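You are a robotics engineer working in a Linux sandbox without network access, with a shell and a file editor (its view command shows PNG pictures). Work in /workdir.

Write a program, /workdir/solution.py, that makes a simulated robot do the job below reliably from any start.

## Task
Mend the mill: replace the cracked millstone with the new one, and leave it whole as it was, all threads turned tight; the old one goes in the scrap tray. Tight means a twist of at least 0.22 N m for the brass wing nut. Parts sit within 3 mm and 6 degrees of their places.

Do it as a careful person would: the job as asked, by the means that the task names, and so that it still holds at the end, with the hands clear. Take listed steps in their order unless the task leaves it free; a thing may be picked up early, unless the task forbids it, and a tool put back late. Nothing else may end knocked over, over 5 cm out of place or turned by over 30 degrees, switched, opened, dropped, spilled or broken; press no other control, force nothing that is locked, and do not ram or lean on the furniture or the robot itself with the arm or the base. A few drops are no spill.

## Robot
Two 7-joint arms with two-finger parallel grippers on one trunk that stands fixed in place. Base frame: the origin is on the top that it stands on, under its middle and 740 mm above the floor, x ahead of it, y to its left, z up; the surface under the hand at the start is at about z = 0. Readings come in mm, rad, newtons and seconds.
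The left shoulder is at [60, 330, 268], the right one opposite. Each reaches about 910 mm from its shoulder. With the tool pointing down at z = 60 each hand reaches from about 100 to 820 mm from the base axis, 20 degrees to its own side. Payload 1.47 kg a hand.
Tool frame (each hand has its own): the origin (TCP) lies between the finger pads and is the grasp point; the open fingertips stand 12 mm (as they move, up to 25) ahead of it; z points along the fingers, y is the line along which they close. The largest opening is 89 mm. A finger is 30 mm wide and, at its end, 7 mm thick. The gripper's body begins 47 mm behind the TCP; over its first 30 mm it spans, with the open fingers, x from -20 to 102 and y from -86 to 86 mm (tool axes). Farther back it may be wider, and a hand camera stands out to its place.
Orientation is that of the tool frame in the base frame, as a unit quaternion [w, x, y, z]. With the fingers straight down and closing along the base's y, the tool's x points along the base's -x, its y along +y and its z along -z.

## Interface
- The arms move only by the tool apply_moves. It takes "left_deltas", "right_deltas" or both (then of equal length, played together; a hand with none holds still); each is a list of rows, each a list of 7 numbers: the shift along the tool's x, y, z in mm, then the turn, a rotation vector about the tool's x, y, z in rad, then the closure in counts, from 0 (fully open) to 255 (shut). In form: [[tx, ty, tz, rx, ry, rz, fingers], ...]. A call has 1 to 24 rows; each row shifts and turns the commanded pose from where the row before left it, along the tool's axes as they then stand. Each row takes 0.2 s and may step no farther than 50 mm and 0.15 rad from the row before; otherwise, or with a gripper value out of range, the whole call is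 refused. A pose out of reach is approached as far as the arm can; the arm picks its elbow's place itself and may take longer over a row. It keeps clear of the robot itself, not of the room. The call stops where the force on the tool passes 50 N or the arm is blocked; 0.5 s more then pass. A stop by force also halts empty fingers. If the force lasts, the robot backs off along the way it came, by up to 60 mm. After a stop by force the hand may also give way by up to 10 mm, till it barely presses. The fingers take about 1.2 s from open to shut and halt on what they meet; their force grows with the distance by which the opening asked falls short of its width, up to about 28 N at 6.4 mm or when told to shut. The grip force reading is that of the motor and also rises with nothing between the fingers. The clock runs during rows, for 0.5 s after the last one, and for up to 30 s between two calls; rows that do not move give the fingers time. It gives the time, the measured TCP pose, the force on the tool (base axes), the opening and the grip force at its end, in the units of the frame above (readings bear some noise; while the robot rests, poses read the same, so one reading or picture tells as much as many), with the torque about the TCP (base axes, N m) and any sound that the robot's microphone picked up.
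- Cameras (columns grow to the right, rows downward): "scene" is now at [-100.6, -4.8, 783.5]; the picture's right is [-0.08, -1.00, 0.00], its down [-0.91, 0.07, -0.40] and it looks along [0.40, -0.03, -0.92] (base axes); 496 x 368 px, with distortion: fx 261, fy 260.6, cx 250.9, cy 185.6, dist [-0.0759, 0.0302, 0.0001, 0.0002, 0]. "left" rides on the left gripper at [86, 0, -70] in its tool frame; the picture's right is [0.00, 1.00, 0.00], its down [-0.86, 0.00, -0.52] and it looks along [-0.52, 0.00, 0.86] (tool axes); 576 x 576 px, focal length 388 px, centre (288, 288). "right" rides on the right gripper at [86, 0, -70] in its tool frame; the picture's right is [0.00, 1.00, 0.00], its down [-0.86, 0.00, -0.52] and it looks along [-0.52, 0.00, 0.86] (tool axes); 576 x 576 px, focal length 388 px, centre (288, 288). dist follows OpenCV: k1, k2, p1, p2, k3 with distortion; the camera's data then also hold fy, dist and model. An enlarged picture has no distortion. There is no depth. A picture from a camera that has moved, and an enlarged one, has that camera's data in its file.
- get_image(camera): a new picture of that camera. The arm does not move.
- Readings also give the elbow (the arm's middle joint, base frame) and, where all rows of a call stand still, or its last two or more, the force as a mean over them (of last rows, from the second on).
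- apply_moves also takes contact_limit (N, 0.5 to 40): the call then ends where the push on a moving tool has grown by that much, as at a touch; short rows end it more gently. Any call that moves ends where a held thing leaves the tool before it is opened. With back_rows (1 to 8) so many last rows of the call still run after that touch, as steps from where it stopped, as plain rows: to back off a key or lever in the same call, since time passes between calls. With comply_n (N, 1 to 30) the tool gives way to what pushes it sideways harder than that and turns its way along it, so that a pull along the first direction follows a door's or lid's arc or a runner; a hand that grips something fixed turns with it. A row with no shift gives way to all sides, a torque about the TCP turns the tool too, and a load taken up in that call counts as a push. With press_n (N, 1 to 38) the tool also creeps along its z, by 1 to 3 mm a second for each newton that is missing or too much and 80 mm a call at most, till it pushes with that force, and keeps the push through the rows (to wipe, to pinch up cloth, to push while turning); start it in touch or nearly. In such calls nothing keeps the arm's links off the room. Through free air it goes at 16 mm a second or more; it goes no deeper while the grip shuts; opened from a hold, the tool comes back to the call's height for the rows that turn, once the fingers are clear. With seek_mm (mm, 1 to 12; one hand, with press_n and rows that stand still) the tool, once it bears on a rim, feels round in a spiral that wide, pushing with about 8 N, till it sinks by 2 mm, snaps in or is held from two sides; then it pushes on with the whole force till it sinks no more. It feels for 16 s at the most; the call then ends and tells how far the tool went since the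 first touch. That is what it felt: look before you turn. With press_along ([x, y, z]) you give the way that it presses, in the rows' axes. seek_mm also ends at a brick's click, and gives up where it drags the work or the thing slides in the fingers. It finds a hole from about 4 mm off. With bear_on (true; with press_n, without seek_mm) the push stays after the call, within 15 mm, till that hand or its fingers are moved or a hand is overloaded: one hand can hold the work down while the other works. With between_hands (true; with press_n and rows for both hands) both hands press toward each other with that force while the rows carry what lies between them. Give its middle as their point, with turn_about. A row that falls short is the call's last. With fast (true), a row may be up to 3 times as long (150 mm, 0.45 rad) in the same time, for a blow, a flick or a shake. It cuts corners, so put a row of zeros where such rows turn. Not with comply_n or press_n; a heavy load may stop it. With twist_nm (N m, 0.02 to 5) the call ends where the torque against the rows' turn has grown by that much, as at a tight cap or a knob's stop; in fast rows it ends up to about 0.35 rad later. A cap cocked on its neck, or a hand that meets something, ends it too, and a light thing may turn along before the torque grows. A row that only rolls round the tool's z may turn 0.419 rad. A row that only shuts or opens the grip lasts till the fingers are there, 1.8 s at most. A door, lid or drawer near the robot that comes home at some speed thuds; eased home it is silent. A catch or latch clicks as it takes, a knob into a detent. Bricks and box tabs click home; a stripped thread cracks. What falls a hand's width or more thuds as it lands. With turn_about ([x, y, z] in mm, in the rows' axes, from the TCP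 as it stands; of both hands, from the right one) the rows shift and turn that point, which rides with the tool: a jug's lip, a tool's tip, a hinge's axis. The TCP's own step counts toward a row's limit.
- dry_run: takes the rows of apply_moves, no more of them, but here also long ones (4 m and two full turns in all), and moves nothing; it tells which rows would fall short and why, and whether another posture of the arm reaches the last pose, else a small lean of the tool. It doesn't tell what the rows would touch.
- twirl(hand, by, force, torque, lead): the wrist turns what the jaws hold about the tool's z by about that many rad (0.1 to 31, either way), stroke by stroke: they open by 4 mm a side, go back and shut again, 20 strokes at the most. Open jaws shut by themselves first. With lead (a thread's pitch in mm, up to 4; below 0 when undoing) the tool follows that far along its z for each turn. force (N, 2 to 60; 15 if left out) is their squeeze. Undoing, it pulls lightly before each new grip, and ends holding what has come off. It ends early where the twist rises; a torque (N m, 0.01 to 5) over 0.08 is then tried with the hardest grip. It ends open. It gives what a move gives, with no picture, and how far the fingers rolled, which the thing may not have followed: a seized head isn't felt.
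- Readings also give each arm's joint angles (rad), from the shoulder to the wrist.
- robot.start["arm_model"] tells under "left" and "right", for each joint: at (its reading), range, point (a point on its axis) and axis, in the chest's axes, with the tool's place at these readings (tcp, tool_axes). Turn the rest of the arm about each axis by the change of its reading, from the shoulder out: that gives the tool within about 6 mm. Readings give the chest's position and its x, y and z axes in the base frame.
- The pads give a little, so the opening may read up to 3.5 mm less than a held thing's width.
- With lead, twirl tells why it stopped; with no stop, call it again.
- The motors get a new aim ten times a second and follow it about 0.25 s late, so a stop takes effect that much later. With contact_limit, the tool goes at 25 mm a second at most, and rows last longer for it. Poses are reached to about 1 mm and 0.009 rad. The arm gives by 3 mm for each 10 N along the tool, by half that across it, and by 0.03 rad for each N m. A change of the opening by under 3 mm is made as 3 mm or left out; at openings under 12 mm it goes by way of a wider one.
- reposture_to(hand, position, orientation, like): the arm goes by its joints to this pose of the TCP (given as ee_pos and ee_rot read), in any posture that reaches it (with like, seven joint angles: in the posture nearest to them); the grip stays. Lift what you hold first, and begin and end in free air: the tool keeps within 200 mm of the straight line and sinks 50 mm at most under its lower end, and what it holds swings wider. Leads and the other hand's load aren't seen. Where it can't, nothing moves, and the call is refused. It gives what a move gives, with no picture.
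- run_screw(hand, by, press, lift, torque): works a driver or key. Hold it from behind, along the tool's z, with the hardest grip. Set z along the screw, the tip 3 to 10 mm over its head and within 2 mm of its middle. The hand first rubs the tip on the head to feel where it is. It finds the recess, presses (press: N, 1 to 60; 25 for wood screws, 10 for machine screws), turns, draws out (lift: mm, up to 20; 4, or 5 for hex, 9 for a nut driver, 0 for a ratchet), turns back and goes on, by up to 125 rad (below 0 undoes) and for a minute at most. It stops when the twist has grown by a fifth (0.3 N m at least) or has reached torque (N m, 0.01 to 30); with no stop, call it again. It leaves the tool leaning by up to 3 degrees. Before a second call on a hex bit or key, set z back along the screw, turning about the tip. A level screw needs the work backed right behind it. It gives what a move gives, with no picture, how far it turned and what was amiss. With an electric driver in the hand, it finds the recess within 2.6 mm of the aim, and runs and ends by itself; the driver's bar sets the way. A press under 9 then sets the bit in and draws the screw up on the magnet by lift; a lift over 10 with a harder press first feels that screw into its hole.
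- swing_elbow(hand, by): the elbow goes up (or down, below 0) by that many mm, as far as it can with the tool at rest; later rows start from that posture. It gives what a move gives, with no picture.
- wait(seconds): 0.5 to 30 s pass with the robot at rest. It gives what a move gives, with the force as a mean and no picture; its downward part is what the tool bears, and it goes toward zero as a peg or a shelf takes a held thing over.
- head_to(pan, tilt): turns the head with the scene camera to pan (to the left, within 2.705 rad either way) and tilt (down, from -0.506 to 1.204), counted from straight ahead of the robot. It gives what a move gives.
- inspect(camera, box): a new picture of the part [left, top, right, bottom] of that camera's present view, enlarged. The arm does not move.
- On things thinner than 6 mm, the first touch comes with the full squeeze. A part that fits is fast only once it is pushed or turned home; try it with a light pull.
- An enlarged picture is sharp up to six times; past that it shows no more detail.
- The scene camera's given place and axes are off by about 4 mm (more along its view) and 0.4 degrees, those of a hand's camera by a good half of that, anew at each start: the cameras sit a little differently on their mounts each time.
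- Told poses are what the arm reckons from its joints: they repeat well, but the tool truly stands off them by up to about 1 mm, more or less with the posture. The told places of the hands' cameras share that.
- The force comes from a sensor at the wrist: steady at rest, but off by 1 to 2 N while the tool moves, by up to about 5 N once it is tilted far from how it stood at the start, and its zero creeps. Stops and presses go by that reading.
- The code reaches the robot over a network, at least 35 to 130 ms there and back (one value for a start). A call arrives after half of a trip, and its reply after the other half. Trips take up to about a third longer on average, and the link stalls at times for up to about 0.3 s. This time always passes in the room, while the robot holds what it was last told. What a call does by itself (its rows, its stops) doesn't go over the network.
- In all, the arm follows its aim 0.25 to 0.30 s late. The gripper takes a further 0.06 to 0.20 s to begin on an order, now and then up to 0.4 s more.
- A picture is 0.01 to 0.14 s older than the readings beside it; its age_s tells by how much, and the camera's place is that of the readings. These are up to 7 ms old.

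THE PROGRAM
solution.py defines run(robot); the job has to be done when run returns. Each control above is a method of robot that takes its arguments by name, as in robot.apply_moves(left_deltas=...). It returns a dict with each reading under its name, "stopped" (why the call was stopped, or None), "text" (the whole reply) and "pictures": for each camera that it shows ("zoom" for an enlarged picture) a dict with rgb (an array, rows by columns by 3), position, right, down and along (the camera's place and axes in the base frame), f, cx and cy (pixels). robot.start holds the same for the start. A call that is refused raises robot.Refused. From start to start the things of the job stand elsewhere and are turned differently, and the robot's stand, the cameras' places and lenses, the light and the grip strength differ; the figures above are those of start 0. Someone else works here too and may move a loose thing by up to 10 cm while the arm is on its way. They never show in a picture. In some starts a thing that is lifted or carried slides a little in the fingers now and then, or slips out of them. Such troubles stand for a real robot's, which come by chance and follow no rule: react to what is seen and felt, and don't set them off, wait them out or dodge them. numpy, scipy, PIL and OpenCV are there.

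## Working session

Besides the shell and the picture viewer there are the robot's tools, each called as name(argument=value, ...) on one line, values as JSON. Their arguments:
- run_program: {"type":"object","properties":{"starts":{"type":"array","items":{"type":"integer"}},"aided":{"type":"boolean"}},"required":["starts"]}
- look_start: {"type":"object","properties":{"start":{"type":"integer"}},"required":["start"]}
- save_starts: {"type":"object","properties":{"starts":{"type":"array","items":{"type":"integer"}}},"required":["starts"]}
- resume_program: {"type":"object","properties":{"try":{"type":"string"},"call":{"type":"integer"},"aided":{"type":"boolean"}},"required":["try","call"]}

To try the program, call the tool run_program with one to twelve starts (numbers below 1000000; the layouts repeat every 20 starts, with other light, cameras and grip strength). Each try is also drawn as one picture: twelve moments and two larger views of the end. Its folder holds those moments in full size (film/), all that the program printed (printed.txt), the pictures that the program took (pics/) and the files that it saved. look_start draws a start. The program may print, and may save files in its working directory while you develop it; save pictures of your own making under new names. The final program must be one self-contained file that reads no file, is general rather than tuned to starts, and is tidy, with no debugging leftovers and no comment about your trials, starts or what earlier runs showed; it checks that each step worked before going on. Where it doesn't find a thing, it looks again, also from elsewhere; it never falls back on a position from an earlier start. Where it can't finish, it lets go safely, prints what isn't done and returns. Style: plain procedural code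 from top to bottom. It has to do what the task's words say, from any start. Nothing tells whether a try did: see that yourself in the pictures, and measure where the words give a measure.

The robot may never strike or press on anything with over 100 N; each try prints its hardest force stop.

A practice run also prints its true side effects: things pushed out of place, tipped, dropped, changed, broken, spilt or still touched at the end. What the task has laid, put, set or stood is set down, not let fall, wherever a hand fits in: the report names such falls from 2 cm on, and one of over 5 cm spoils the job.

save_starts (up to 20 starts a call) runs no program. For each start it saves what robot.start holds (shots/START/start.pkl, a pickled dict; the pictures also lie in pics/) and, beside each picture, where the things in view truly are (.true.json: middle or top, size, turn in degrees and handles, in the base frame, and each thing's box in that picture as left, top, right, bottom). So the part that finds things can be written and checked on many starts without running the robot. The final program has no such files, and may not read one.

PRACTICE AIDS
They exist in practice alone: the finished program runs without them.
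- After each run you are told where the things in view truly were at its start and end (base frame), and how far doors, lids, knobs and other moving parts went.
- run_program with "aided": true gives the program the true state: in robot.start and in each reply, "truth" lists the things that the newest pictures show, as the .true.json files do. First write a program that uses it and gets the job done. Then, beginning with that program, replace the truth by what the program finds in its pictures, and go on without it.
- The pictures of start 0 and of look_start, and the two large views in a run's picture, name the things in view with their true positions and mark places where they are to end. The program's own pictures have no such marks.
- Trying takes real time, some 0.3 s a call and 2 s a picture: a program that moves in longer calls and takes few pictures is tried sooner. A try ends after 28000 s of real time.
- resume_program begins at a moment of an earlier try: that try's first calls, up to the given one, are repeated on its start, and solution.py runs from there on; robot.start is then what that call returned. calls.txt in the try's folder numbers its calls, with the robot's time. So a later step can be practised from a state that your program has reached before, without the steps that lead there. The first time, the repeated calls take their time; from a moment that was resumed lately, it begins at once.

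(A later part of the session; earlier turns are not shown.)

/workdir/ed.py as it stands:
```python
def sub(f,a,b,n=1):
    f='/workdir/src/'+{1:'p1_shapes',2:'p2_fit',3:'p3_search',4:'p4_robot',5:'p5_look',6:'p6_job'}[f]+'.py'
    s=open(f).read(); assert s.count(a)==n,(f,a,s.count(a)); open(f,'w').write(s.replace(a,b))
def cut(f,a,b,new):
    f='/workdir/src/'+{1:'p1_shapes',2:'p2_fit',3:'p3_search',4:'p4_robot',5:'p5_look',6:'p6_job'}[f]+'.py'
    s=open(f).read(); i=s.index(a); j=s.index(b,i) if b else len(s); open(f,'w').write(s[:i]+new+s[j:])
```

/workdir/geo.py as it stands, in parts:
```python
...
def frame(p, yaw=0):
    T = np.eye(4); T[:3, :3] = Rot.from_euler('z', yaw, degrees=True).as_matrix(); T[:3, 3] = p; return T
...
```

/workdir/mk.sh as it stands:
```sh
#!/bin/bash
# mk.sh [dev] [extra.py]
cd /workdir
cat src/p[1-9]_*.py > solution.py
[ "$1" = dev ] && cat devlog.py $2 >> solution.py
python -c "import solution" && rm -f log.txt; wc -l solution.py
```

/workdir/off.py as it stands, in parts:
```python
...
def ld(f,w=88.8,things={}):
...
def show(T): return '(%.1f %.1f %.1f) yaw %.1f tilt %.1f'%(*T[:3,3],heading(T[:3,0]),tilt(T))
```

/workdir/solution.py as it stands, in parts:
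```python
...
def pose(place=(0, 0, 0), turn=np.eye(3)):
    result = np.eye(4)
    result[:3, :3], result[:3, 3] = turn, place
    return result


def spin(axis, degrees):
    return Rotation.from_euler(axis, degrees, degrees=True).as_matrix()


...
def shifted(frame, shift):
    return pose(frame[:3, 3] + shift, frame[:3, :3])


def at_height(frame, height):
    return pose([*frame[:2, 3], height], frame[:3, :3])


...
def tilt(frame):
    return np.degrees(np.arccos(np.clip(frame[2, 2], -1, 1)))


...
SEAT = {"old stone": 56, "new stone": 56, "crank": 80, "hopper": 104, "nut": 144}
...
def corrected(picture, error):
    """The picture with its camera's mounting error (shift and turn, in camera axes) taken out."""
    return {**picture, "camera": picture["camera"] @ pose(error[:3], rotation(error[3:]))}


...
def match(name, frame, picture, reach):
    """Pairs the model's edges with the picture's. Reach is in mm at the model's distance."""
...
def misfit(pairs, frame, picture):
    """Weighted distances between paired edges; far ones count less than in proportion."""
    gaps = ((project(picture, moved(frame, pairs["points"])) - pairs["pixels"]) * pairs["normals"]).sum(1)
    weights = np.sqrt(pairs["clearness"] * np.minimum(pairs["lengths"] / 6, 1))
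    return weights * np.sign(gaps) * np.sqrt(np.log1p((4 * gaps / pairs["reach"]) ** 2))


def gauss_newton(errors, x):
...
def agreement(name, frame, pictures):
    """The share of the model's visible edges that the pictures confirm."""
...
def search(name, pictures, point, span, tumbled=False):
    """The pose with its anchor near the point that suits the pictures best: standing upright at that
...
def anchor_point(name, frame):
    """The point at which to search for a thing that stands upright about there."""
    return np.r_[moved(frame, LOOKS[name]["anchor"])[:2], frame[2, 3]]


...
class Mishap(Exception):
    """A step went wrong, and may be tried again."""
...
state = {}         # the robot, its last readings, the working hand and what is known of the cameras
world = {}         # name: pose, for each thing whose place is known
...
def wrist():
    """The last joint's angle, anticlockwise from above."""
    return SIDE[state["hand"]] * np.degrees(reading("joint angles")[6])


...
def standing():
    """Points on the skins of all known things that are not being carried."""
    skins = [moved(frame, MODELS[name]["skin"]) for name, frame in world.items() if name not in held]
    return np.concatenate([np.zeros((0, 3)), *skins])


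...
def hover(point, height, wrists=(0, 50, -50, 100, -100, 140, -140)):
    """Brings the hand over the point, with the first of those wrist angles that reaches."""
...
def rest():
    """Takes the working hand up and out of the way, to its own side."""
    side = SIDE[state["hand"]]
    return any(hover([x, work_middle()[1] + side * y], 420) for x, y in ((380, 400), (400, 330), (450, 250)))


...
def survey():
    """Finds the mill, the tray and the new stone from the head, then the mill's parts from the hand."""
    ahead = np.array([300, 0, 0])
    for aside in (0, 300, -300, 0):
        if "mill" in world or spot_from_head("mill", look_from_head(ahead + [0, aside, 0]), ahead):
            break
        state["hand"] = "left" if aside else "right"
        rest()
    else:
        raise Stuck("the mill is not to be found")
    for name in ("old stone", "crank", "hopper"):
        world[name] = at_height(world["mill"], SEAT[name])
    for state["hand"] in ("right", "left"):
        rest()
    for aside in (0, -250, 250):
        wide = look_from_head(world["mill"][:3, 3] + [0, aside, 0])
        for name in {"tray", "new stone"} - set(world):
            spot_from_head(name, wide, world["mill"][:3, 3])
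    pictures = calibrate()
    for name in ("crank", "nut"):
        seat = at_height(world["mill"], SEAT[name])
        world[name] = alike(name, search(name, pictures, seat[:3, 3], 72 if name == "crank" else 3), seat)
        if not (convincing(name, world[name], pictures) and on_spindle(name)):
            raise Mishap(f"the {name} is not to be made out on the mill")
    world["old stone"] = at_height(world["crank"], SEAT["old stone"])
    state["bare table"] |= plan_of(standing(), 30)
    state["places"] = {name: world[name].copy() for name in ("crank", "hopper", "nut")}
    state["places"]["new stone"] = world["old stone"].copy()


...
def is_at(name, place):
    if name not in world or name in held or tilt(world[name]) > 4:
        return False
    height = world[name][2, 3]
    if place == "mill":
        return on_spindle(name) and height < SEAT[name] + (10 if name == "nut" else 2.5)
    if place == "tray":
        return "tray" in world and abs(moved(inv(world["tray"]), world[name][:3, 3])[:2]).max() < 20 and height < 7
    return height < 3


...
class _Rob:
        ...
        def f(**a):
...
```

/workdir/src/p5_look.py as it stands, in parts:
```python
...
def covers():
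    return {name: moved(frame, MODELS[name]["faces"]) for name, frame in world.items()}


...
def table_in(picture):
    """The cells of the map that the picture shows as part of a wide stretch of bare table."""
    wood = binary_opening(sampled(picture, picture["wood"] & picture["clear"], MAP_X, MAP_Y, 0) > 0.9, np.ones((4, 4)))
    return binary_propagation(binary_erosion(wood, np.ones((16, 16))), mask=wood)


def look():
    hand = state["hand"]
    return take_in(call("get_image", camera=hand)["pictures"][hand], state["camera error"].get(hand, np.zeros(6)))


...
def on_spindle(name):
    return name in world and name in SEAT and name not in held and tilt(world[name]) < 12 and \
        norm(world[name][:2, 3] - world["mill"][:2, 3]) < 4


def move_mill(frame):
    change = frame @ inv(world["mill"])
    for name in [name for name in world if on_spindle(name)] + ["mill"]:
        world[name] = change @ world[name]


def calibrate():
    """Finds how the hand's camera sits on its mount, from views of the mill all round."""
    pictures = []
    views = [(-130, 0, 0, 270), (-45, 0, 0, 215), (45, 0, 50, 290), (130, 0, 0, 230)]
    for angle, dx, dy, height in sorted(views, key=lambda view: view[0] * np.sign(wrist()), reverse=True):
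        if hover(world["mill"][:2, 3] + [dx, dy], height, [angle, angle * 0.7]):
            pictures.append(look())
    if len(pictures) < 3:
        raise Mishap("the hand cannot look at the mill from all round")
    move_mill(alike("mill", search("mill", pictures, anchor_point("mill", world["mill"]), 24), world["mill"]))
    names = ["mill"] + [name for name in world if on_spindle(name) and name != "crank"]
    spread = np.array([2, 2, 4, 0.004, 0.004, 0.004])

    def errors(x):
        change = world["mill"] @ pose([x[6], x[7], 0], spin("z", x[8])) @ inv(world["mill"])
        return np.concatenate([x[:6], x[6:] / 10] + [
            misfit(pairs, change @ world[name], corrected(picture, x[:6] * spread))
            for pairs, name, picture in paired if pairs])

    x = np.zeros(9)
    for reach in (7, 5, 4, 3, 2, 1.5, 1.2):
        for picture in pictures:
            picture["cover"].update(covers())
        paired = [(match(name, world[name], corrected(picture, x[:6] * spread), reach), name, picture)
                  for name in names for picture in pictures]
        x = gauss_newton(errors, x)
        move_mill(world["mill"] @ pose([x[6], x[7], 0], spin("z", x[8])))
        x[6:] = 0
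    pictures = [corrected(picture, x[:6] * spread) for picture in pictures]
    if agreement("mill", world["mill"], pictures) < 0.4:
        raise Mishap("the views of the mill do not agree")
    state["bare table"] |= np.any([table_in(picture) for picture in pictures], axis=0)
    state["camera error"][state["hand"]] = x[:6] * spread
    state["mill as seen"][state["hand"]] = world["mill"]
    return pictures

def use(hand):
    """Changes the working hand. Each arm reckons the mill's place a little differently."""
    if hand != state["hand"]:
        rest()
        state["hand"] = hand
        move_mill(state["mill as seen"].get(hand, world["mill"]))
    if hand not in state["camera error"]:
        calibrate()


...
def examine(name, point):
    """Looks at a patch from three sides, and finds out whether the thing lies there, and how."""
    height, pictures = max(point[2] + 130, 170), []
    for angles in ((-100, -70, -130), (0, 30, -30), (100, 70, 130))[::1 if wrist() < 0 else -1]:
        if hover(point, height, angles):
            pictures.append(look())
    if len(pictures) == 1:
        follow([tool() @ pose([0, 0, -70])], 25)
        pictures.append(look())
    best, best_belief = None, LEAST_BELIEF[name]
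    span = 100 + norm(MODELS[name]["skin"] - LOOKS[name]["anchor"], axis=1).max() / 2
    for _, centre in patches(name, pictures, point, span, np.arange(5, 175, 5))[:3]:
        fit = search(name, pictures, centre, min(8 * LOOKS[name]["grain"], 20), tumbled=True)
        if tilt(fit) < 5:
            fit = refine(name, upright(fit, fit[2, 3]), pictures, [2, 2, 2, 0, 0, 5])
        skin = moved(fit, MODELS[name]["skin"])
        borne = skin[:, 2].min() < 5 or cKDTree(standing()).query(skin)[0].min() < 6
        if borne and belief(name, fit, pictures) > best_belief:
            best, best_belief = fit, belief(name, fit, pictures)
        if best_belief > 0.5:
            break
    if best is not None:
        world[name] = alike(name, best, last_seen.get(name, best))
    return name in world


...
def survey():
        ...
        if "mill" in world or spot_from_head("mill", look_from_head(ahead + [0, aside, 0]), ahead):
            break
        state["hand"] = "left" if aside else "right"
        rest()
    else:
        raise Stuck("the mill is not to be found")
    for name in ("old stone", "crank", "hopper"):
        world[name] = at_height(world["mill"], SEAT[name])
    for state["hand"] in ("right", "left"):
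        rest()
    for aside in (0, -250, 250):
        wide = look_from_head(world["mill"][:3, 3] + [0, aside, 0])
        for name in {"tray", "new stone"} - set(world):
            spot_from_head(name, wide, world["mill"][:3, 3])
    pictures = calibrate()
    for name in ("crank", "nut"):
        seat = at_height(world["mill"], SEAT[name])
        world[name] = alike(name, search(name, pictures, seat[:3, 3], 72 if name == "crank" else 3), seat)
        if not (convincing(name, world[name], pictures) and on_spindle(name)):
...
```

```bash
cd /workdir && cat > e2.py <<'EOF'
from ed import *
import re
s=open('src/p5_look.py').read()
a=s.index('def move_mill(frame):');b=s.index('def use(hand):')
s=s[:a]+'''def move_mill(frame):
    """Corrects the mill's pose; the parts on its spindle go along."""
    for name in [name for name in world if on_spindle(name)]:
        world[name] = shifted(world[name], frame[:3, 3] - world["mill"][:3, 3])
    world["mill"] = frame


def fit_camera(guess, pictures):
    """Fits the mill's pose and the camera's mounting error together; gives their agreement first."""
    names = ["mill"] + [name for name in world if on_spindle(name) and name != "crank"]
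    spread = np.array([2, 2, 4, 0.004, 0.004, 0.004])

    def errors(x):
        change = world["mill"] @ pose([x[6], x[7], 0], spin("z", x[8])) @ inv(world["mill"])
        return np.concatenate([x[:6], x[6:] / 10] + [
            misfit(pairs, change @ world[name], corrected(picture, x[:6] * spread))
            for pairs, name, picture in paired if pairs])

    x = np.zeros(9)
    move_mill(guess)
    for reach in (10, 8, 6, 5, 4, 3, 2, 1.5, 1.2):
        for picture in pictures:
            picture["cover"].update(covers())
        paired = [(match(name, world[name], corrected(picture, x[:6] * spread), reach), name, picture)
                  for name in names for picture in pictures]
        x = gauss_newton(errors, x)
        move_mill(world["mill"] @ pose([x[6], x[7], 0], spin("z", x[8])))
        x[6:] = 0
    error = x[:6] * spread
    return agreement("mill", world["mill"], [corrected(picture, error) for picture in pictures]), world["mill"], error


def calibrate():
    """Finds how the hand's camera sits on its mount, from views of the mill all round. The mill's
    base is nearly square, so both of its quarter turns are tried."""
    pictures = []
    views = [(-130, 0, 0, 270), (-45, 0, 0, 215), (45, 0, 50, 290), (130, 0, 0, 230)]
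    for angle, dx, dy, height in sorted(views, key=lambda view: view[0] * np.sign(wrist()), reverse=True):
        if hover(world["mill"][:2, 3] + [dx, dy], height, [angle, angle * 0.7]):
            pictures.append(look())
    if len(pictures) < 3:
        raise Mishap("the hand cannot look at the mill from all round")
    guess = search("mill", pictures, anchor_point("mill", world["mill"]), 24)
    fits = [fit_camera(guess @ pose(turn=spin("z", yaw)), pictures) for yaw in (0, 90)]
    agreed, mill, error = max(fits, key=lambda fit: fit[0])
    move_mill(mill)
    if agreed < 0.4:
        raise Mishap("the views of the mill do not agree")
    pictures = [corrected({**picture, "cover": {**picture["cover"], **covers()}}, error) for picture in pictures]
    state["bare table"] |= np.any([table_in(picture) for picture in pictures], axis=0)
    state["camera error"][state["hand"]] = error
    state["mill as seen"][state["hand"]] = mill
    return pictures


'''+s[b:]
open('src/p5_look.py','w').write(s)
sub(5,'''    """Looks at a patch from three sides, and finds out whether the thing lies there, and how."""''',
'''    """Looks at a patch from three sides, and finds out whether the thing lies there, and how. It has
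    to lie on the table or on another thing, which may be one that is missing too."""''')
sub(5,'''        borne = skin[:, 2].min() < 5 or cKDTree(standing()).query(skin)[0].min() < 6
''','''        others_missing = set(last_seen) - set(world) - {name}
        borne = others_missing or skin[:, 2].min() < 5 or cKDTree(standing()).query(skin)[0].min() < 6
''')
sub(5,'''    for state["hand"] in ("right", "left"):
        rest()
''','''    for hand in ("right", "left"):
        state["hand"] = hand
        rest()
''')
sub(6,'name in held or tilt(world[name]) > 4:','name in held or tilt(world[name]) > 5:')
EOF
python e2.py && ./mk.sh && cat > t22.py <<'EOF'
# offline check of the new calibration on saved pictures
import glob,json,re,time,sys
from PIL import Image
import solution as S, numpy as np
from off import ld,show
np.set_printoptions(precision=2,suppress=True,linewidth=200)
for d in sorted(glob.glob('runs/032_*'))+sorted(glob.glob('runs/026_*')):
    log=open(d+'/log.txt').read()
    m=re.search(r'conv mill 1 \(([-\d.]+) ([-\d.]+) [-\d.]+\) yaw ([-\d.]+).*True',log)
    S.world.clear();S.world['mill']=S.pose([float(m[1]),float(m[2]),0],S.spin('z',float(m[3])))
    for n in ('old stone','crank','hopper'): S.world[n]=S.at_height(S.world['mill'],S.SEAT[n])
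    F=[f for f in sorted(glob.glob(d+'/pics/*_left.png')) if '000_' not in f][:4]
    P=[ld(f,88.8,S.world) for f in F]
    t=time.time()
    g=S.search('mill',P,S.anchor_point('mill',S.world['mill']),24)
    fits=[S.fit_camera(g@S.pose(turn=S.spin('z',y)),P) for y in (0,90)]
    a,T,e=max(fits,key=lambda f:f[0])
    print(d[5:],['%.2f'%f[0] for f in fits],e*[1,1,1,57.3,57.3,57.3],show(T),'%.0fs'%(time.time()-t))
    print('      was',re.search(r'CAL left (.*) \[.0',log)[1])
EOF
timeout 500 python t22.py; awk 'length>120{print FILENAME": "FNR": "length}' solution.py; python -m pyflakes solution.py 2>&1 | head
```

```text
1464 solution.py
032_start14 ['0.46', '0.61'] [ 0.07  3.91 -0.3   0.06 -0.03 -0.03] (328.7 9.4 0.0) yaw 179.8 tilt 0.0 3s
      was [-0.1  3.8 -0.3] [ 0. -0.  0.] (328.6 9.4 0.0) yaw -0.3 tilt 0.0
032_start16 ['0.66', '0.49'] [ 0.89  1.77 -1.04 -0.11 -0.12 -0.17] (279.9 9.3 0.0) yaw 0.1 tilt 0.0 3s
      was [ 0.9  1.8 -1. ] [-0.1 -0.1 -0.2] (279.9 9.3 0.0) yaw 0.1 tilt 0.0
032_start17 ['0.72', '0.54'] [-0.94  0.08 -0.9   0.12  0.06  0.05] (279.3 60.4 0.0) yaw 179.9 tilt 0.0 3s
      was [-0.9  0.1 -0.9] [0.1 0.1 0.1] (279.2 60.4 0.0) yaw -0.1 tilt 0.0
032_start19 ['0.78', '0.59'] [-2.15 -1.51  3.08 -0.1  -0.06 -0.49] (280.9 -40.6 0.0) yaw 0.3 tilt 0.0 3s
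      was [-2.2 -1.5  3.1] [-0.1 -0.1 -0.5] (280.9 -40.6 0.0) yaw 0.3 tilt 0.0
032_start28 ['0.70', '0.53'] [ 1.4   2.58  0.45 -0.35  0.15 -0.19] (280.5 60.0 0.0) yaw -179.6 tilt 0.0 3s
      was [1.4 2.6 0.4] [-0.4  0.2 -0.2] (280.5 60.0 0.0) yaw 0.4 tilt 0.0
032_start38 ['0.46', '0.62'] [-2.41  3.8  -3.26 -0.01  0.04 -0.05] (281.1 -38.9 0.0) yaw 180.0 tilt 0.0 3s
      was [-2.4  3.8 -3.2] [-0.   0.  -0.1] (281.1 -38.9 0.0) yaw -0.0 tilt 0.0
026_start1 ['0.70', '0.50'] [-1.32  0.14 -5.1  -0.02  0.36 -0.11] (329.8 11.4 0.0) yaw 0.4 tilt 0.0 3s
      was [-1.3  0.1 -5.1] [-0.   0.4 -0.1] (329.8 11.4 0.0) yaw 0.4 tilt 0.0
026_start10 ['0.73', '0.55'] [-0.6   1.04 -1.4  -0.25  0.1  -0.1 ] (280.4 111.3 0.0) yaw 0.2 tilt 0.0 3s
      was [-0.6  1.  -1.4] [-0.2  0.1 -0.1] (280.4 111.3 0.0) yaw 0.2 tilt 0.0
026_start11 ['0.77', '0.55'] [-0.89  2.5  -9.35 -0.12  0.22 -0.07] (280.2 108.8 0.0) yaw 0.1 tilt 0.0 3s
      was [-0.9  2.5 -9.4] [-0.1  0.2 -0.1] (280.2 108.8 0.0) yaw 0.1 tilt 0.0
026_start12 ['0.77', '0.58'] [-0.48  1.96 -2.54 -0.41 -0.06  0.13] (281.2 10.8 0.0) yaw -0.1 tilt 0.0 3s
      was [-0.5  2.  -2.5] [-0.4 -0.1  0.1] (281.2 10.8 0.0) yaw -0.1 tilt 0.0
026_start15 ['0.63', '0.47'] [-1.81  1.71 -0.52  0.    0.   -0.05] (230.2 -39.2 0.0) yaw 0.1 tilt 0.0 3s
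      was [-1.8  1.7 -0.5] [ 0.   0.  -0.1] (230.2 -39.2 0.0) yaw 0.1 tilt 0.0
026_start18 ['0.64', '0.48'] [ 0.82  1.25 -6.46 -0.35  0.33 -0.38] (280.7 -40.4 0.0) yaw 0.2 tilt 0.0 3s
      was [ 0.8  1.2 -6.5] [-0.3  0.3 -0.4] (280.7 -40.4 0.0) yaw 0.2 tilt 0.0
026_start8 ['0.70', '0.51'] [-1.72 -0.9  -4.47 -0.1   0.24 -0.04] (280.5 58.9 0.0) yaw 0.1 tilt 0.0 2s
      was [-1.7 -0.9 -4.5] [-0.1  0.2 -0. ] (280.5 58.9 0.0) yaw 0.1 tilt 0.0
026_start9 ['0.76', '0.56'] [-0.58  0.05 -2.89 -0.28 -0.01 -0.32] (331.2 10.8 0.0) yaw 0.1 tilt 0.0 3s
      was [-0.6  0.1 -2.9] [-0.3 -0.  -0.3] (331.2 10.8 0.0) yaw 0.1 tilt 0.0
python3.13: No module named pyflakes
```

```bash
cd /workdir && cat > e3.py <<'EOF'
from ed import *
sub(5,'''    world["old stone"] = at_height(world["crank"], SEAT["old stone"])
''','''    world["old stone"] = at_height(world["crank"], SEAT["old stone"])
    world["hopper"] = at_height(world["mill"], SEAT["hopper"])
''')
EOF
python e3.py && ./mk.sh && python - <<'EOF'
import ast,re,builtins
s=open('solution.py').read();t=ast.parse(s)
names=[n.name for n in t.body if isinstance(n,(ast.FunctionDef,ast.ClassDef))]+[x.id for n in t.body if isinstance(n,ast.Assign) for tt in n.targets for x in ast.walk(tt) if isinstance(x,ast.Name)]+[(a.asname or a.name) for n in t.body if isinstance(n,(ast.Import,ast.ImportFrom)) for a in n.names]
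used=[x.id for x in ast.walk(t) if isinstance(x,ast.Name) and isinstance(x.ctx,ast.Load)]
print('unused',[n for n in names if n not in used])
for f in ast.walk(t):
    if isinstance(f,ast.FunctionDef):
        st={x.id for x in ast.walk(f) if isinstance(x,ast.Name) and isinstance(x.ctx,ast.Store)}|{a.arg for g in ast.walk(f) if isinstance(g,(ast.FunctionDef,ast.Lambda)) for a in g.args.args+[q for q in (g.args.vararg,g.args.kwarg) if q]}|{g.name for g in ast.walk(f) if isinstance(g,ast.FunctionDef)}|{h.name for h in ast.walk(f) if isinstance(h,ast.ExceptHandler)}
        ld={x.id for x in ast.walk(f) if isinstance(x,ast.Name) and isinstance(x.ctx,ast.Load)}
        if f in t.body:
            u=ld-st-set(names)-set(dir(builtins))
            if u: print('undefined',f.name,u)
            v={x.id for x in ast.walk(f) if isinstance(x,ast.Name) and isinstance(x.ctx,ast.Store)}-ld-{'_'}
            if v: print('unused local',f.name,v)
print(re.findall(r'.*(?:truth|open\(|pickle|trial|debug|runs/).*',s))
EOF
cp solution.py final_v1.py
```

```text
1465 solution.py
unused []
unused local patches {'layer'}
undefined persist {'tries'}
['        x = min((x + share * step for share in (0, 0.3, 1)), key=lambda trial: norm(errors(trial)))']
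```

run_program(starts=[14,43,44,46,47,53], aided=false)

```text
start 14: the program ran to its end; ended at 545 s after 327 calls; force stops 0; side effects: none; picture: runs/033_start14/film.png
truly, at the start (base frame, mm): new millstone middle [142.0, -87.0, 24.0], turned -26.0 degrees; mill crank middle [330.0, 5.0, 109.0], turned -90.0 degrees; mill hopper middle [330.0, 10.0, 124.0], turned -90.0 degrees; brass wing nut middle [330.0, 10.0, 155.0], turned -90.0 degrees; cracked millstone middle [330.0, 10.0, 80.0], turned -90.0 degrees; scrap tray top [300.0, 220.0, 4.0], turned -90.0 degrees; scrap tray middle [300.0, 220.0, 11.0], turned -90.0 degrees; corn mill leaflet middle [587.0, -232.0, 133.0], turned -101.0 degrees
truly, at the end (base frame, mm): new millstone middle [330.0, 10.0, 80.0], turned -32.0 degrees; mill crank middle [330.0, 5.0, 109.0], turned -93.0 degrees; mill hopper middle [331.0, 10.0, 124.0], turned -90.0 degrees; brass wing nut middle [330.0, 10.0, 155.0], turned -147.0 degrees; cracked millstone middle [299.0, 219.0, 28.0], turned -90.0 degrees; scrap tray top [300.0, 220.0, 4.0], turned -90.0 degrees; corn mill leaflet middle [587.0, -232.0, 133.0], turned -101.0 degrees; canning jar middle [520.0, 610.0, 63.0], turned -104.0 degrees
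The mill is mended and the cracked stone is in the scrap tray.

start 43: the program ran to its end; ended at 521 s after 317 calls; force stops 0; side effects: none; picture: runs/033_start43/film.png
truly, at the start (base frame, mm): new millstone middle [435.0, -110.0, 24.0], turned -159.0 degrees; mill crank middle [330.0, 55.0, 109.0], turned -90.0 degrees; mill hopper middle [330.0, 60.0, 124.0], turned -90.0 degrees; brass wing nut middle [330.0, 60.0, 155.0], turned -90.0 degrees; cracked millstone middle [330.0, 60.0, 80.0], turned -90.0 degrees; scrap tray top [300.0, 270.0, 4.0], turned -90.0 degrees; scrap tray middle [300.0, 270.0, 11.0], turned -90.0 degrees; corn mill leaflet middle [637.0, -221.0, 133.0], turned -91.0 degrees
truly, at the end (base frame, mm): new millstone middle [330.0, 60.0, 80.0], turned -89.0 degrees; mill crank middle [330.0, 55.0, 109.0], turned -88.0 degrees; mill hopper middle [330.0, 61.0, 124.0], turned -90.0 degrees; brass wing nut middle [330.0, 60.0, 155.0], turned -112.0 degrees; cracked millstone middle [298.0, 272.0, 28.0], turned -89.0 degrees; scrap tray top [300.0, 270.0, 4.0], turned -90.0 degrees; canning jar middle [520.0, 660.0, 63.0], turned -104.0 degrees; corn mill leaflet middle [637.0, -221.0, 133.0], turned -91.0 degrees
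The mill is mended and the cracked stone is in the scrap tray.

start 44: the program ran to its end; ended at 364 s after 259 calls; force stops 0; side effects: sk stone is still touched; picture: runs/033_start44/film.png
truly, at the start (base frame, mm): new millstone middle [120.0, -153.0, 24.0], turned 51.0 degrees; mill crank middle [330.0, 55.0, 109.0], turned -90.0 degrees; mill hopper middle [330.0, 60.0, 124.0], turned -90.0 degrees; brass wing nut middle [330.0, 60.0, 155.0], turned -90.0 degrees; cracked millstone middle [330.0, 60.0, 80.0], turned -90.0 degrees; scrap tray top [300.0, 270.0, 4.0], turned -90.0 degrees; scrap tray middle [300.0, 270.0, 11.0], turned -90.0 degrees; corn mill leaflet middle [629.0, -147.0, 133.0], turned -90.0 degrees
truly, at the end (base frame, mm): new millstone middle [118.0, -153.0, 54.0], turned 51.0 degrees; mill crank middle [305.0, 265.0, 57.0], turned -92.0 degrees; mill hopper middle [570.0, 242.0, 20.0], turned -91.0 degrees; brass wing nut middle [450.0, 242.0, 12.0], turned 32.0 degrees; cracked millstone middle [305.0, 271.0, 28.0], turned -90.0 degrees; scrap tray top [300.0, 270.0, 4.0], turned -90.0 degrees
Trying again: the old stone slipped out of the fingers.
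Stopped: there is no room to put the new stone down. Not done: fit the new stone; put the crank back; put the hopper back; put the wing nut back; tighten the wing nut; check the work.
The hand could not be put away: there is no room to put the new stone down.

start 46: the program ran to its end; ended at 539 s after 340 calls; force stops 0; side effects: none; picture: runs/033_start46/film.png
truly, at the start (base frame, mm): new millstone middle [60.0, -151.0, 24.0], turned -64.0 degrees; mill crank middle [230.0, -95.0, 109.0], turned -90.0 degrees; mill hopper middle [230.0, -90.0, 124.0], turned -90.0 degrees; brass wing nut middle [230.0, -90.0, 155.0], turned -90.0 degrees; cracked millstone middle [230.0, -90.0, 80.0], turned -90.0 degrees; scrap tray top [200.0, 120.0, 4.0], turned -90.0 degrees; corn mill leaflet middle [448.0, -326.0, 133.0], turned -88.0 degrees; scrap tray middle [200.0, 120.0, 11.0], turned -90.0 degrees; canning jar middle [600.0, 310.0, 84.0], turned -76.0 degrees
truly, at the end (base frame, mm): new millstone middle [230.0, -89.0, 80.0], turned 148.0 degrees; mill crank middle [230.0, -95.0, 109.0], turned -90.0 degrees; mill hopper middle [230.0, -90.0, 124.0], turned -90.0 degrees; brass wing nut middle [230.0, -90.0, 155.0], turned -115.0 degrees; cracked millstone middle [200.0, 120.0, 28.0], turned -90.0 degrees; scrap tray top [200.0, 120.0, 4.0], turned -90.0 degrees; corn mill leaflet middle [448.0, -326.0, 133.0], turned -88.0 degrees; canning jar middle [600.0, 310.0, 84.0], turned -76.0 degrees; canning jar middle [420.0, 510.0, 63.0], turned -104.0 degrees; canning jar middle [560.0, 430.0, 63.0], turned -90.0 degrees
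The mill is mended and the cracked stone is in the scrap tray.

start 47: the program ran to its end; ended at 681 s after 397 calls; force stops 0; side effects: none; picture: runs/033_start47/film.png
truly, at the start (base frame, mm): new millstone middle [345.0, -196.0, 24.0], turned 8.0 degrees; mill crank middle [330.0, 5.0, 109.0], turned -90.0 degrees; mill hopper middle [330.0, 10.0, 124.0], turned -90.0 degrees; brass wing nut middle [330.0, 10.0, 155.0], turned -90.0 degrees; cracked millstone middle [330.0, 10.0, 80.0], turned -90.0 degrees; scrap tray top [300.0, 220.0, 4.0], turned -90.0 degrees; scrap tray middle [300.0, 220.0, 11.0], turned -90.0 degrees; corn mill leaflet middle [610.0, -275.0, 133.0], turned -105.0 degrees
truly, at the end (base frame, mm): new millstone middle [330.0, 10.0, 80.0], turned 31.0 degrees; mill crank middle [331.0, 5.0, 109.0], turned -89.0 degrees; mill hopper middle [331.0, 10.0, 124.0], turned -90.0 degrees; brass wing nut middle [330.0, 10.0, 155.0], turned 70.0 degrees; cracked millstone middle [303.0, 220.0, 28.0], turned -90.0 degrees; scrap tray top [300.0, 220.0, 4.0], turned -90.0 degrees; corn mill leaflet middle [610.0, -275.0, 133.0], turned -105.0 degrees; canning jar middle [520.0, 610.0, 63.0], turned -104.0 degrees
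Trying again: the old stone slipped out of the fingers.
Trying again: the nut slipped out of the fingers.
The mill is mended and the cracked stone is in the scrap tray.

start 53: the program ran to its end; ended at 513 s after 320 calls; force stops 0; side effects: none; picture: runs/033_start53/film.png
truly, at the start (base frame, mm): new millstone middle [190.0, -270.0, 24.0], turned -7.0 degrees; mill crank middle [330.0, -45.0, 109.0], turned -90.0 degrees; mill hopper middle [330.0, -40.0, 124.0], turned -90.0 degrees; brass wing nut middle [330.0, -40.0, 155.0], turned -90.0 degrees; cracked millstone middle [330.0, -40.0, 80.0], turned -90.0 degrees; scrap tray top [300.0, 170.0, 4.0], turned -90.0 degrees; corn mill leaflet middle [536.0, -301.0, 133.0], turned -103.0 degrees; scrap tray middle [300.0, 170.0, 11.0], turned -90.0 degrees
truly, at the end (base frame, mm): new millstone middle [330.0, -40.0, 80.0], turned -89.0 degrees; mill crank middle [330.0, -45.0, 109.0], turned -88.0 degrees; mill hopper middle [330.0, -40.0, 124.0], turned -90.0 degrees; brass wing nut middle [330.0, -40.0, 155.0], turned -116.0 degrees; cracked millstone middle [300.0, 170.0, 28.0], turned -90.0 degrees; scrap tray top [300.0, 170.0, 4.0], turned -90.0 degrees; corn mill leaflet middle [536.0, -301.0, 133.0], turned -103.0 degrees; canning jar middle [520.0, 560.0, 63.0], turned -104.0 degrees
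The mill is mended and the cracked stone is in the scrap tray.
```

```bash
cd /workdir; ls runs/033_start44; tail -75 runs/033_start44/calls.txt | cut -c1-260
```

```text
calls.txt
film
film.png
pics
printed.txt
solution.py
185 339.0 s apply_moves
186 340.2 s apply_moves
187 340.3 s get_image
188 341.8 s apply_moves
189 344.4 s apply_moves
190 344.5 s get_image
191 345.5 s apply_moves
192 347.3 s apply_moves
193 348.8 s apply_moves
194 349.1 s dry_run
195 349.2 s dry_run
196 349.4 s dry_run
197 349.4 s dry_run
198 349.5 s dry_run
199 349.6 s dry_run
200 354.2 s dry_run
201 354.3 s dry_run
202 354.4 s dry_run
203 354.5 s dry_run
204 354.6 s dry_run
205 354.7 s dry_run
206 354.8 s dry_run
207 354.9 s dry_run
208 355.0 s dry_run
209 355.1 s dry_run
210 355.2 s dry_run
211 355.3 s dry_run
212 355.4 s dry_run
213 355.5 s dry_run
214 355.6 s dry_run
215 355.7 s dry_run
216 355.8 s dry_run
217 355.9 s dry_run
218 356.0 s dry_run
219 356.1 s dry_run
220 356.2 s dry_run
221 356.2 s dry_run
222 356.4 s dry_run
223 356.5 s dry_run
224 356.6 s dry_run
225 356.7 s dry_run
226 356.8 s dry_run
227 356.9 s dry_run
228 357.0 s dry_run
229 357.1 s dry_run
230 361.6 s dry_run
231 361.7 s dry_run
232 361.8 s dry_run
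233 361.9 s dry_run
234 362.0 s dry_run
235 362.1 s dry_run
236 362.1 s dry_run
237 362.2 s dry_run
238 362.3 s dry_run
239 362.4 s dry_run
240 362.5 s dry_run
241 362.6 s dry_run
242 362.7 s dry_run
243 362.9 s dry_run
244 362.9 s dry_run
245 363.0 s dry_run
246 363.1 s dry_run
247 363.2 s dry_run
248 363.4 s dry_run
249 363.4 s dry_run
250 363.6 s dry_run
251 363.6 s dry_run
252 363.7 s dry_run
253 363.9 s dry_run
254 363.9 s dry_run
255 364.1 s dry_run
256 364.1 s dry_run
257 364.2 s dry_run
258 364.3 s dry_run
259 364.4 s dry_run
```

View /workdir/runs/033_start44/film.png

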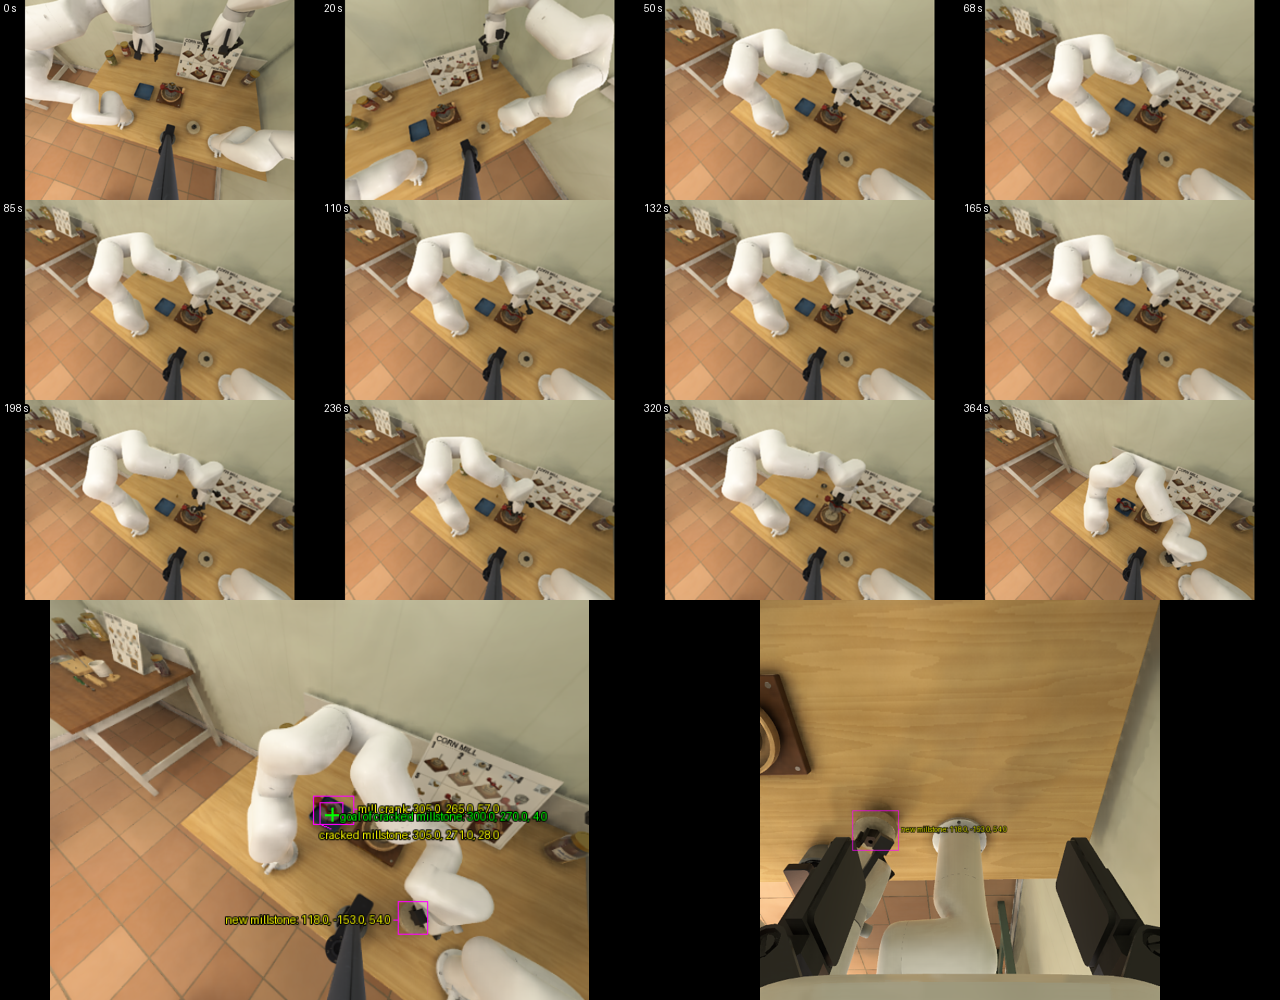

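```bash
cd /workdir && ./mk.sh dev && grep -h -A12 "TAKEN new stone" runs/024_start4/log.txt | cut -c1-250; grep -h -B14 "TAKEN new stone" runs/024_start4/log.txt | cut -c1-250
```

```text
1572 solution.py
  386 #237 TAKEN new stone left
  386 #238    best [330.7  56.1 142.4] yaw -240 wrist_at -15 lean -20 tilt 160 
  391 #239    at [-0.5  0.8 -0.2] tool (330.2 56.9 229.4) yaw -240.2 wr 35 w 27.9 F [0.2, 0.0, -4.4] Tz 0.02 j [-0.4  1.2  1.9  1.9 -0.9  2. ]
  391 #240    mill (329.5 58.2 0.0) yaw -0.0 tilt 0.0
  391 #240    conv new stone 1 (328.6 58.2 174.0) yaw -58.5 tilt 0.3 a 0.65 k 0.73 True err [-0.5 -1.8 -0. ] true yaw 60 tilt 0
  391 #240    load new stone [17.3  1.  52.7] 20.4 -1.8
  393 #241    at [-0.6 -0.7  0.3] tool (330.7 56.1 225.7) yaw -242.0 wr 34 w 27.9 F [0.3, 0.3, -4.0] Tz 0.02 j [-0.4  1.2  1.9  1.9 -0.9  2. ]
  394 #242    at [0.2 0.7 0.1] tool (331.5 57.5 221.5) yaw -242.0 wr 34 w 27.9 F [0.3, 0.3, -4.2] Tz 0.03 j [-0.4  1.2  1.9  1.9 -0.9  2. ]
  395 #243    at [ 0.2  0.  -0.6] tool (331.5 56.8 218.3) yaw -241.9 wr 34 w 27.9 F [0.4, 0.2, -4.5] Tz 0.03 j [-0.4  1.2  1.9  1.9 -0.9  2. ]
  396 #244    feel [331.3  56.8 209.4] 4  tool (331.1 57.0 209.6) yaw -241.9 wr 34 w 27.9 F [0.0, 0.6, -4.4] Tz 0.02 j [-0.4  1.2  1.9  1.9 -0.9  2. ]
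  401 #245    feel [331.1  57.  116.5] 12  tool (331.8 56.9 115.5) yaw -241.9 wr 35 w 27.9 F [-0.5, 0.6, -4.7] Tz 0.03 j [-0.4  1.3  1.7  2.1 -1.1  1.9]
  404 #247    at [-0.6  0.4  0.5] tool (331.2 57.2 186.8) yaw -241.9 wr 34 w 55.7 F [0.0, 0.2, 0.0] Tz 0.01 j [-0.4  1.2  1.8  2.  -1.   2. ]
  404 #248    conv new stone 1 (329.7 58.1 56.2) yaw -61.7 tilt 0.3 a 0.68 k 0.89 True err [-0.2 -2.   0.2] true yaw 58 tilt 0
  366 #215    conv new stone 1 (117.7 -153.8 0.0) yaw 20.5 tilt 0.0 a 0.74 k 0.80 True err [-2.3 -0.8  0. ] true yaw 141 tilt 0
  369 #218    !! follow Mishap the hand did not get where it was sent tool (119.8 -152.7 114.7) yaw -219.3 wr 60 w 55.7 F [0.1, 0.2, -0.3] Tz 0.00 j [ 0.5  0.4  1.   2.1 -0.4  0.9]
  369 #218    !! take Mishap the hand did not get where it was sent tool (119.8 -152.7 114.7) yaw -219.3 wr 60 w 55.7 F [0.1, 0.2, -0.3] Tz 0.00 j [ 0.5  0.4  1.   2.1 -0.4  0.9]
  369 #218    !! take Mishap the hand did not get where it was sent tool (119.8 -152.7 114.7) yaw -219.3 wr 60 w 55.7 F [0.1, 0.2, -0.3] Tz 0.00 j [ 0.5  0.4  1.   2.1 -0.4  0.9]
  372 #220 RECOVER
  372 #229    best [ 120.9 -152.6   56.4] yaw -159 wrist_at 103 lean -20 tilt 160 (28, 56)
  378 #230    at [-0.4 -0.4  0.1] tool (120.5 -153.0 139.1) yaw -159.6 wr 132 w 55.7 F [0.1, 0.2, -0.3] Tz 0.02 j [-0.   1.1  1.6  2.1 -0.9  1.1]
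  378 #231    conv new stone 1 (118.9 -154.2 0.0) yaw 19.4 tilt 0.0 a 0.70 k 0.84 True err [-1.1 -1.2  0. ] true yaw 141 tilt 0
  379 #232    at [-0.2  0.5 -0.6] tool (136.4 -147.4 98.1) yaw -160.5 wr 130 w 55.7 F [0.1, 0.2, -0.1] Tz 0.02 j [-0.   1.1  1.5  2.1 -0.9  1. ]
  381 #233    feel [ 122.1 -153.    56.4] 7  tool (122.2 -153.2 56.8) yaw -160.8 wr 132 w 55.7 F [0.4, 0.4, -0.2] Tz 0.02 j [ 0.1  1.2  1.4  2.1 -1.   0.9]
  381 #234    conv new stone 1 (118.5 -154.6 0.0) yaw 20.5 tilt 0.0 a 0.57 k 0.38 True err [-1.5 -1.6  0. ] true yaw 141 tilt 0
  382 #235    feel [ 121.7 -153.4   56.4] 7  tool (121.6 -152.9 56.3) yaw -159.7 wr 133 w 55.7 F [0.4, 0.2, -0.2] Tz 0.01 j [ 0.1  1.1  1.4  2.1 -1.   0.9]
  384 #236    closed new stone tool (121.8 -153.0 56.4) yaw -159.7 wr 133 w 27.9 F [0.5, 0.8, -0.6] Tz 0.01 j [ 0.1  1.1  1.4  2.1 -1.   0.9]
  386 #237    at [ 0.3 -0.5  0. ] tool (122.1 -153.5 86.4) yaw -159.7 wr 132 w 27.9 F [0.4, 0.1, -5.0] Tz 0.00 j [ 0.   1.1  1.4  2.1 -1.   1. ]
  386 #237 TAKEN new stone left
```

run_program(starts=[44,64], aided=true)

```text
start 44: the program ran to its end; ended at 368 s after 261 calls; force stops 0; side effects: sk stone is still touched; picture: runs/034_start44/film.png
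truly, at the start (base frame, mm): new millstone middle [120.0, -153.0, 24.0], turned 51.0 degrees; mill crank middle [330.0, 55.0, 109.0], turned -90.0 degrees; mill hopper middle [330.0, 60.0, 124.0], turned -90.0 degrees; brass wing nut middle [330.0, 60.0, 155.0], turned -90.0 degrees; cracked millstone middle [330.0, 60.0, 80.0], turned -90.0 degrees; scrap tray top [300.0, 270.0, 4.0], turned -90.0 degrees; scrap tray middle [300.0, 270.0, 11.0], turned -90.0 degrees; corn mill leaflet middle [629.0, -147.0, 133.0], turned -90.0 degrees
truly, at the end (base frame, mm): new millstone middle [119.0, -153.0, 54.0], turned 51.0 degrees; mill crank middle [305.0, 262.0, 57.0], turned -91.0 degrees; mill hopper middle [570.0, 241.0, 20.0], turned -90.0 degrees; brass wing nut middle [449.0, 242.0, 12.0], turned 32.0 degrees; cracked millstone middle [305.0, 268.0, 28.0], turned -90.0 degrees; scrap tray top [300.0, 270.0, 4.0], turned -90.0 degrees
Trying again: the old stone slipped out of the fingers.
Stopped: there is no room to put the new stone down. Not done: fit the new stone; put the crank back; put the hopper back; put the wing nut back; tighten the wing nut; check the work.
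The hand could not be put away: there is no room to put the new stone down.
real 643 cpu 58

start 64: the program ran to its end; ended at 541 s after 323 calls; force stops 0; side effects: none; picture: runs/034_start64/film.png
truly, at the start (base frame, mm): new millstone middle [120.0, -153.0, 24.0], turned 51.0 degrees; mill crank middle [330.0, 55.0, 109.0], turned -90.0 degrees; mill hopper middle [330.0, 60.0, 124.0], turned -90.0 degrees; brass wing nut middle [330.0, 60.0, 155.0], turned -90.0 degrees; cracked millstone middle [330.0, 60.0, 80.0], turned -90.0 degrees; scrap tray top [300.0, 270.0, 4.0], turned -90.0 degrees; scrap tray middle [300.0, 270.0, 11.0], turned -90.0 degrees; corn mill leaflet middle [629.0, -147.0, 133.0], turned -90.0 degrees
truly, at the end (base frame, mm): new millstone middle [330.0, 60.0, 80.0], turned -30.0 degrees; mill crank middle [330.0, 56.0, 109.0], turned -91.0 degrees; mill hopper middle [330.0, 60.0, 124.0], turned -90.0 degrees; brass wing nut middle [330.0, 60.0, 155.0], turned -114.0 degrees; cracked millstone middle [299.0, 270.0, 28.0], turned -90.0 degrees; scrap tray top [300.0, 270.0, 4.0], turned -90.0 degrees; canning jar middle [520.0, 660.0, 63.0], turned -104.0 degrees
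The mill is mended and the cracked stone is in the scrap tray.
real 916 cpu 24
```

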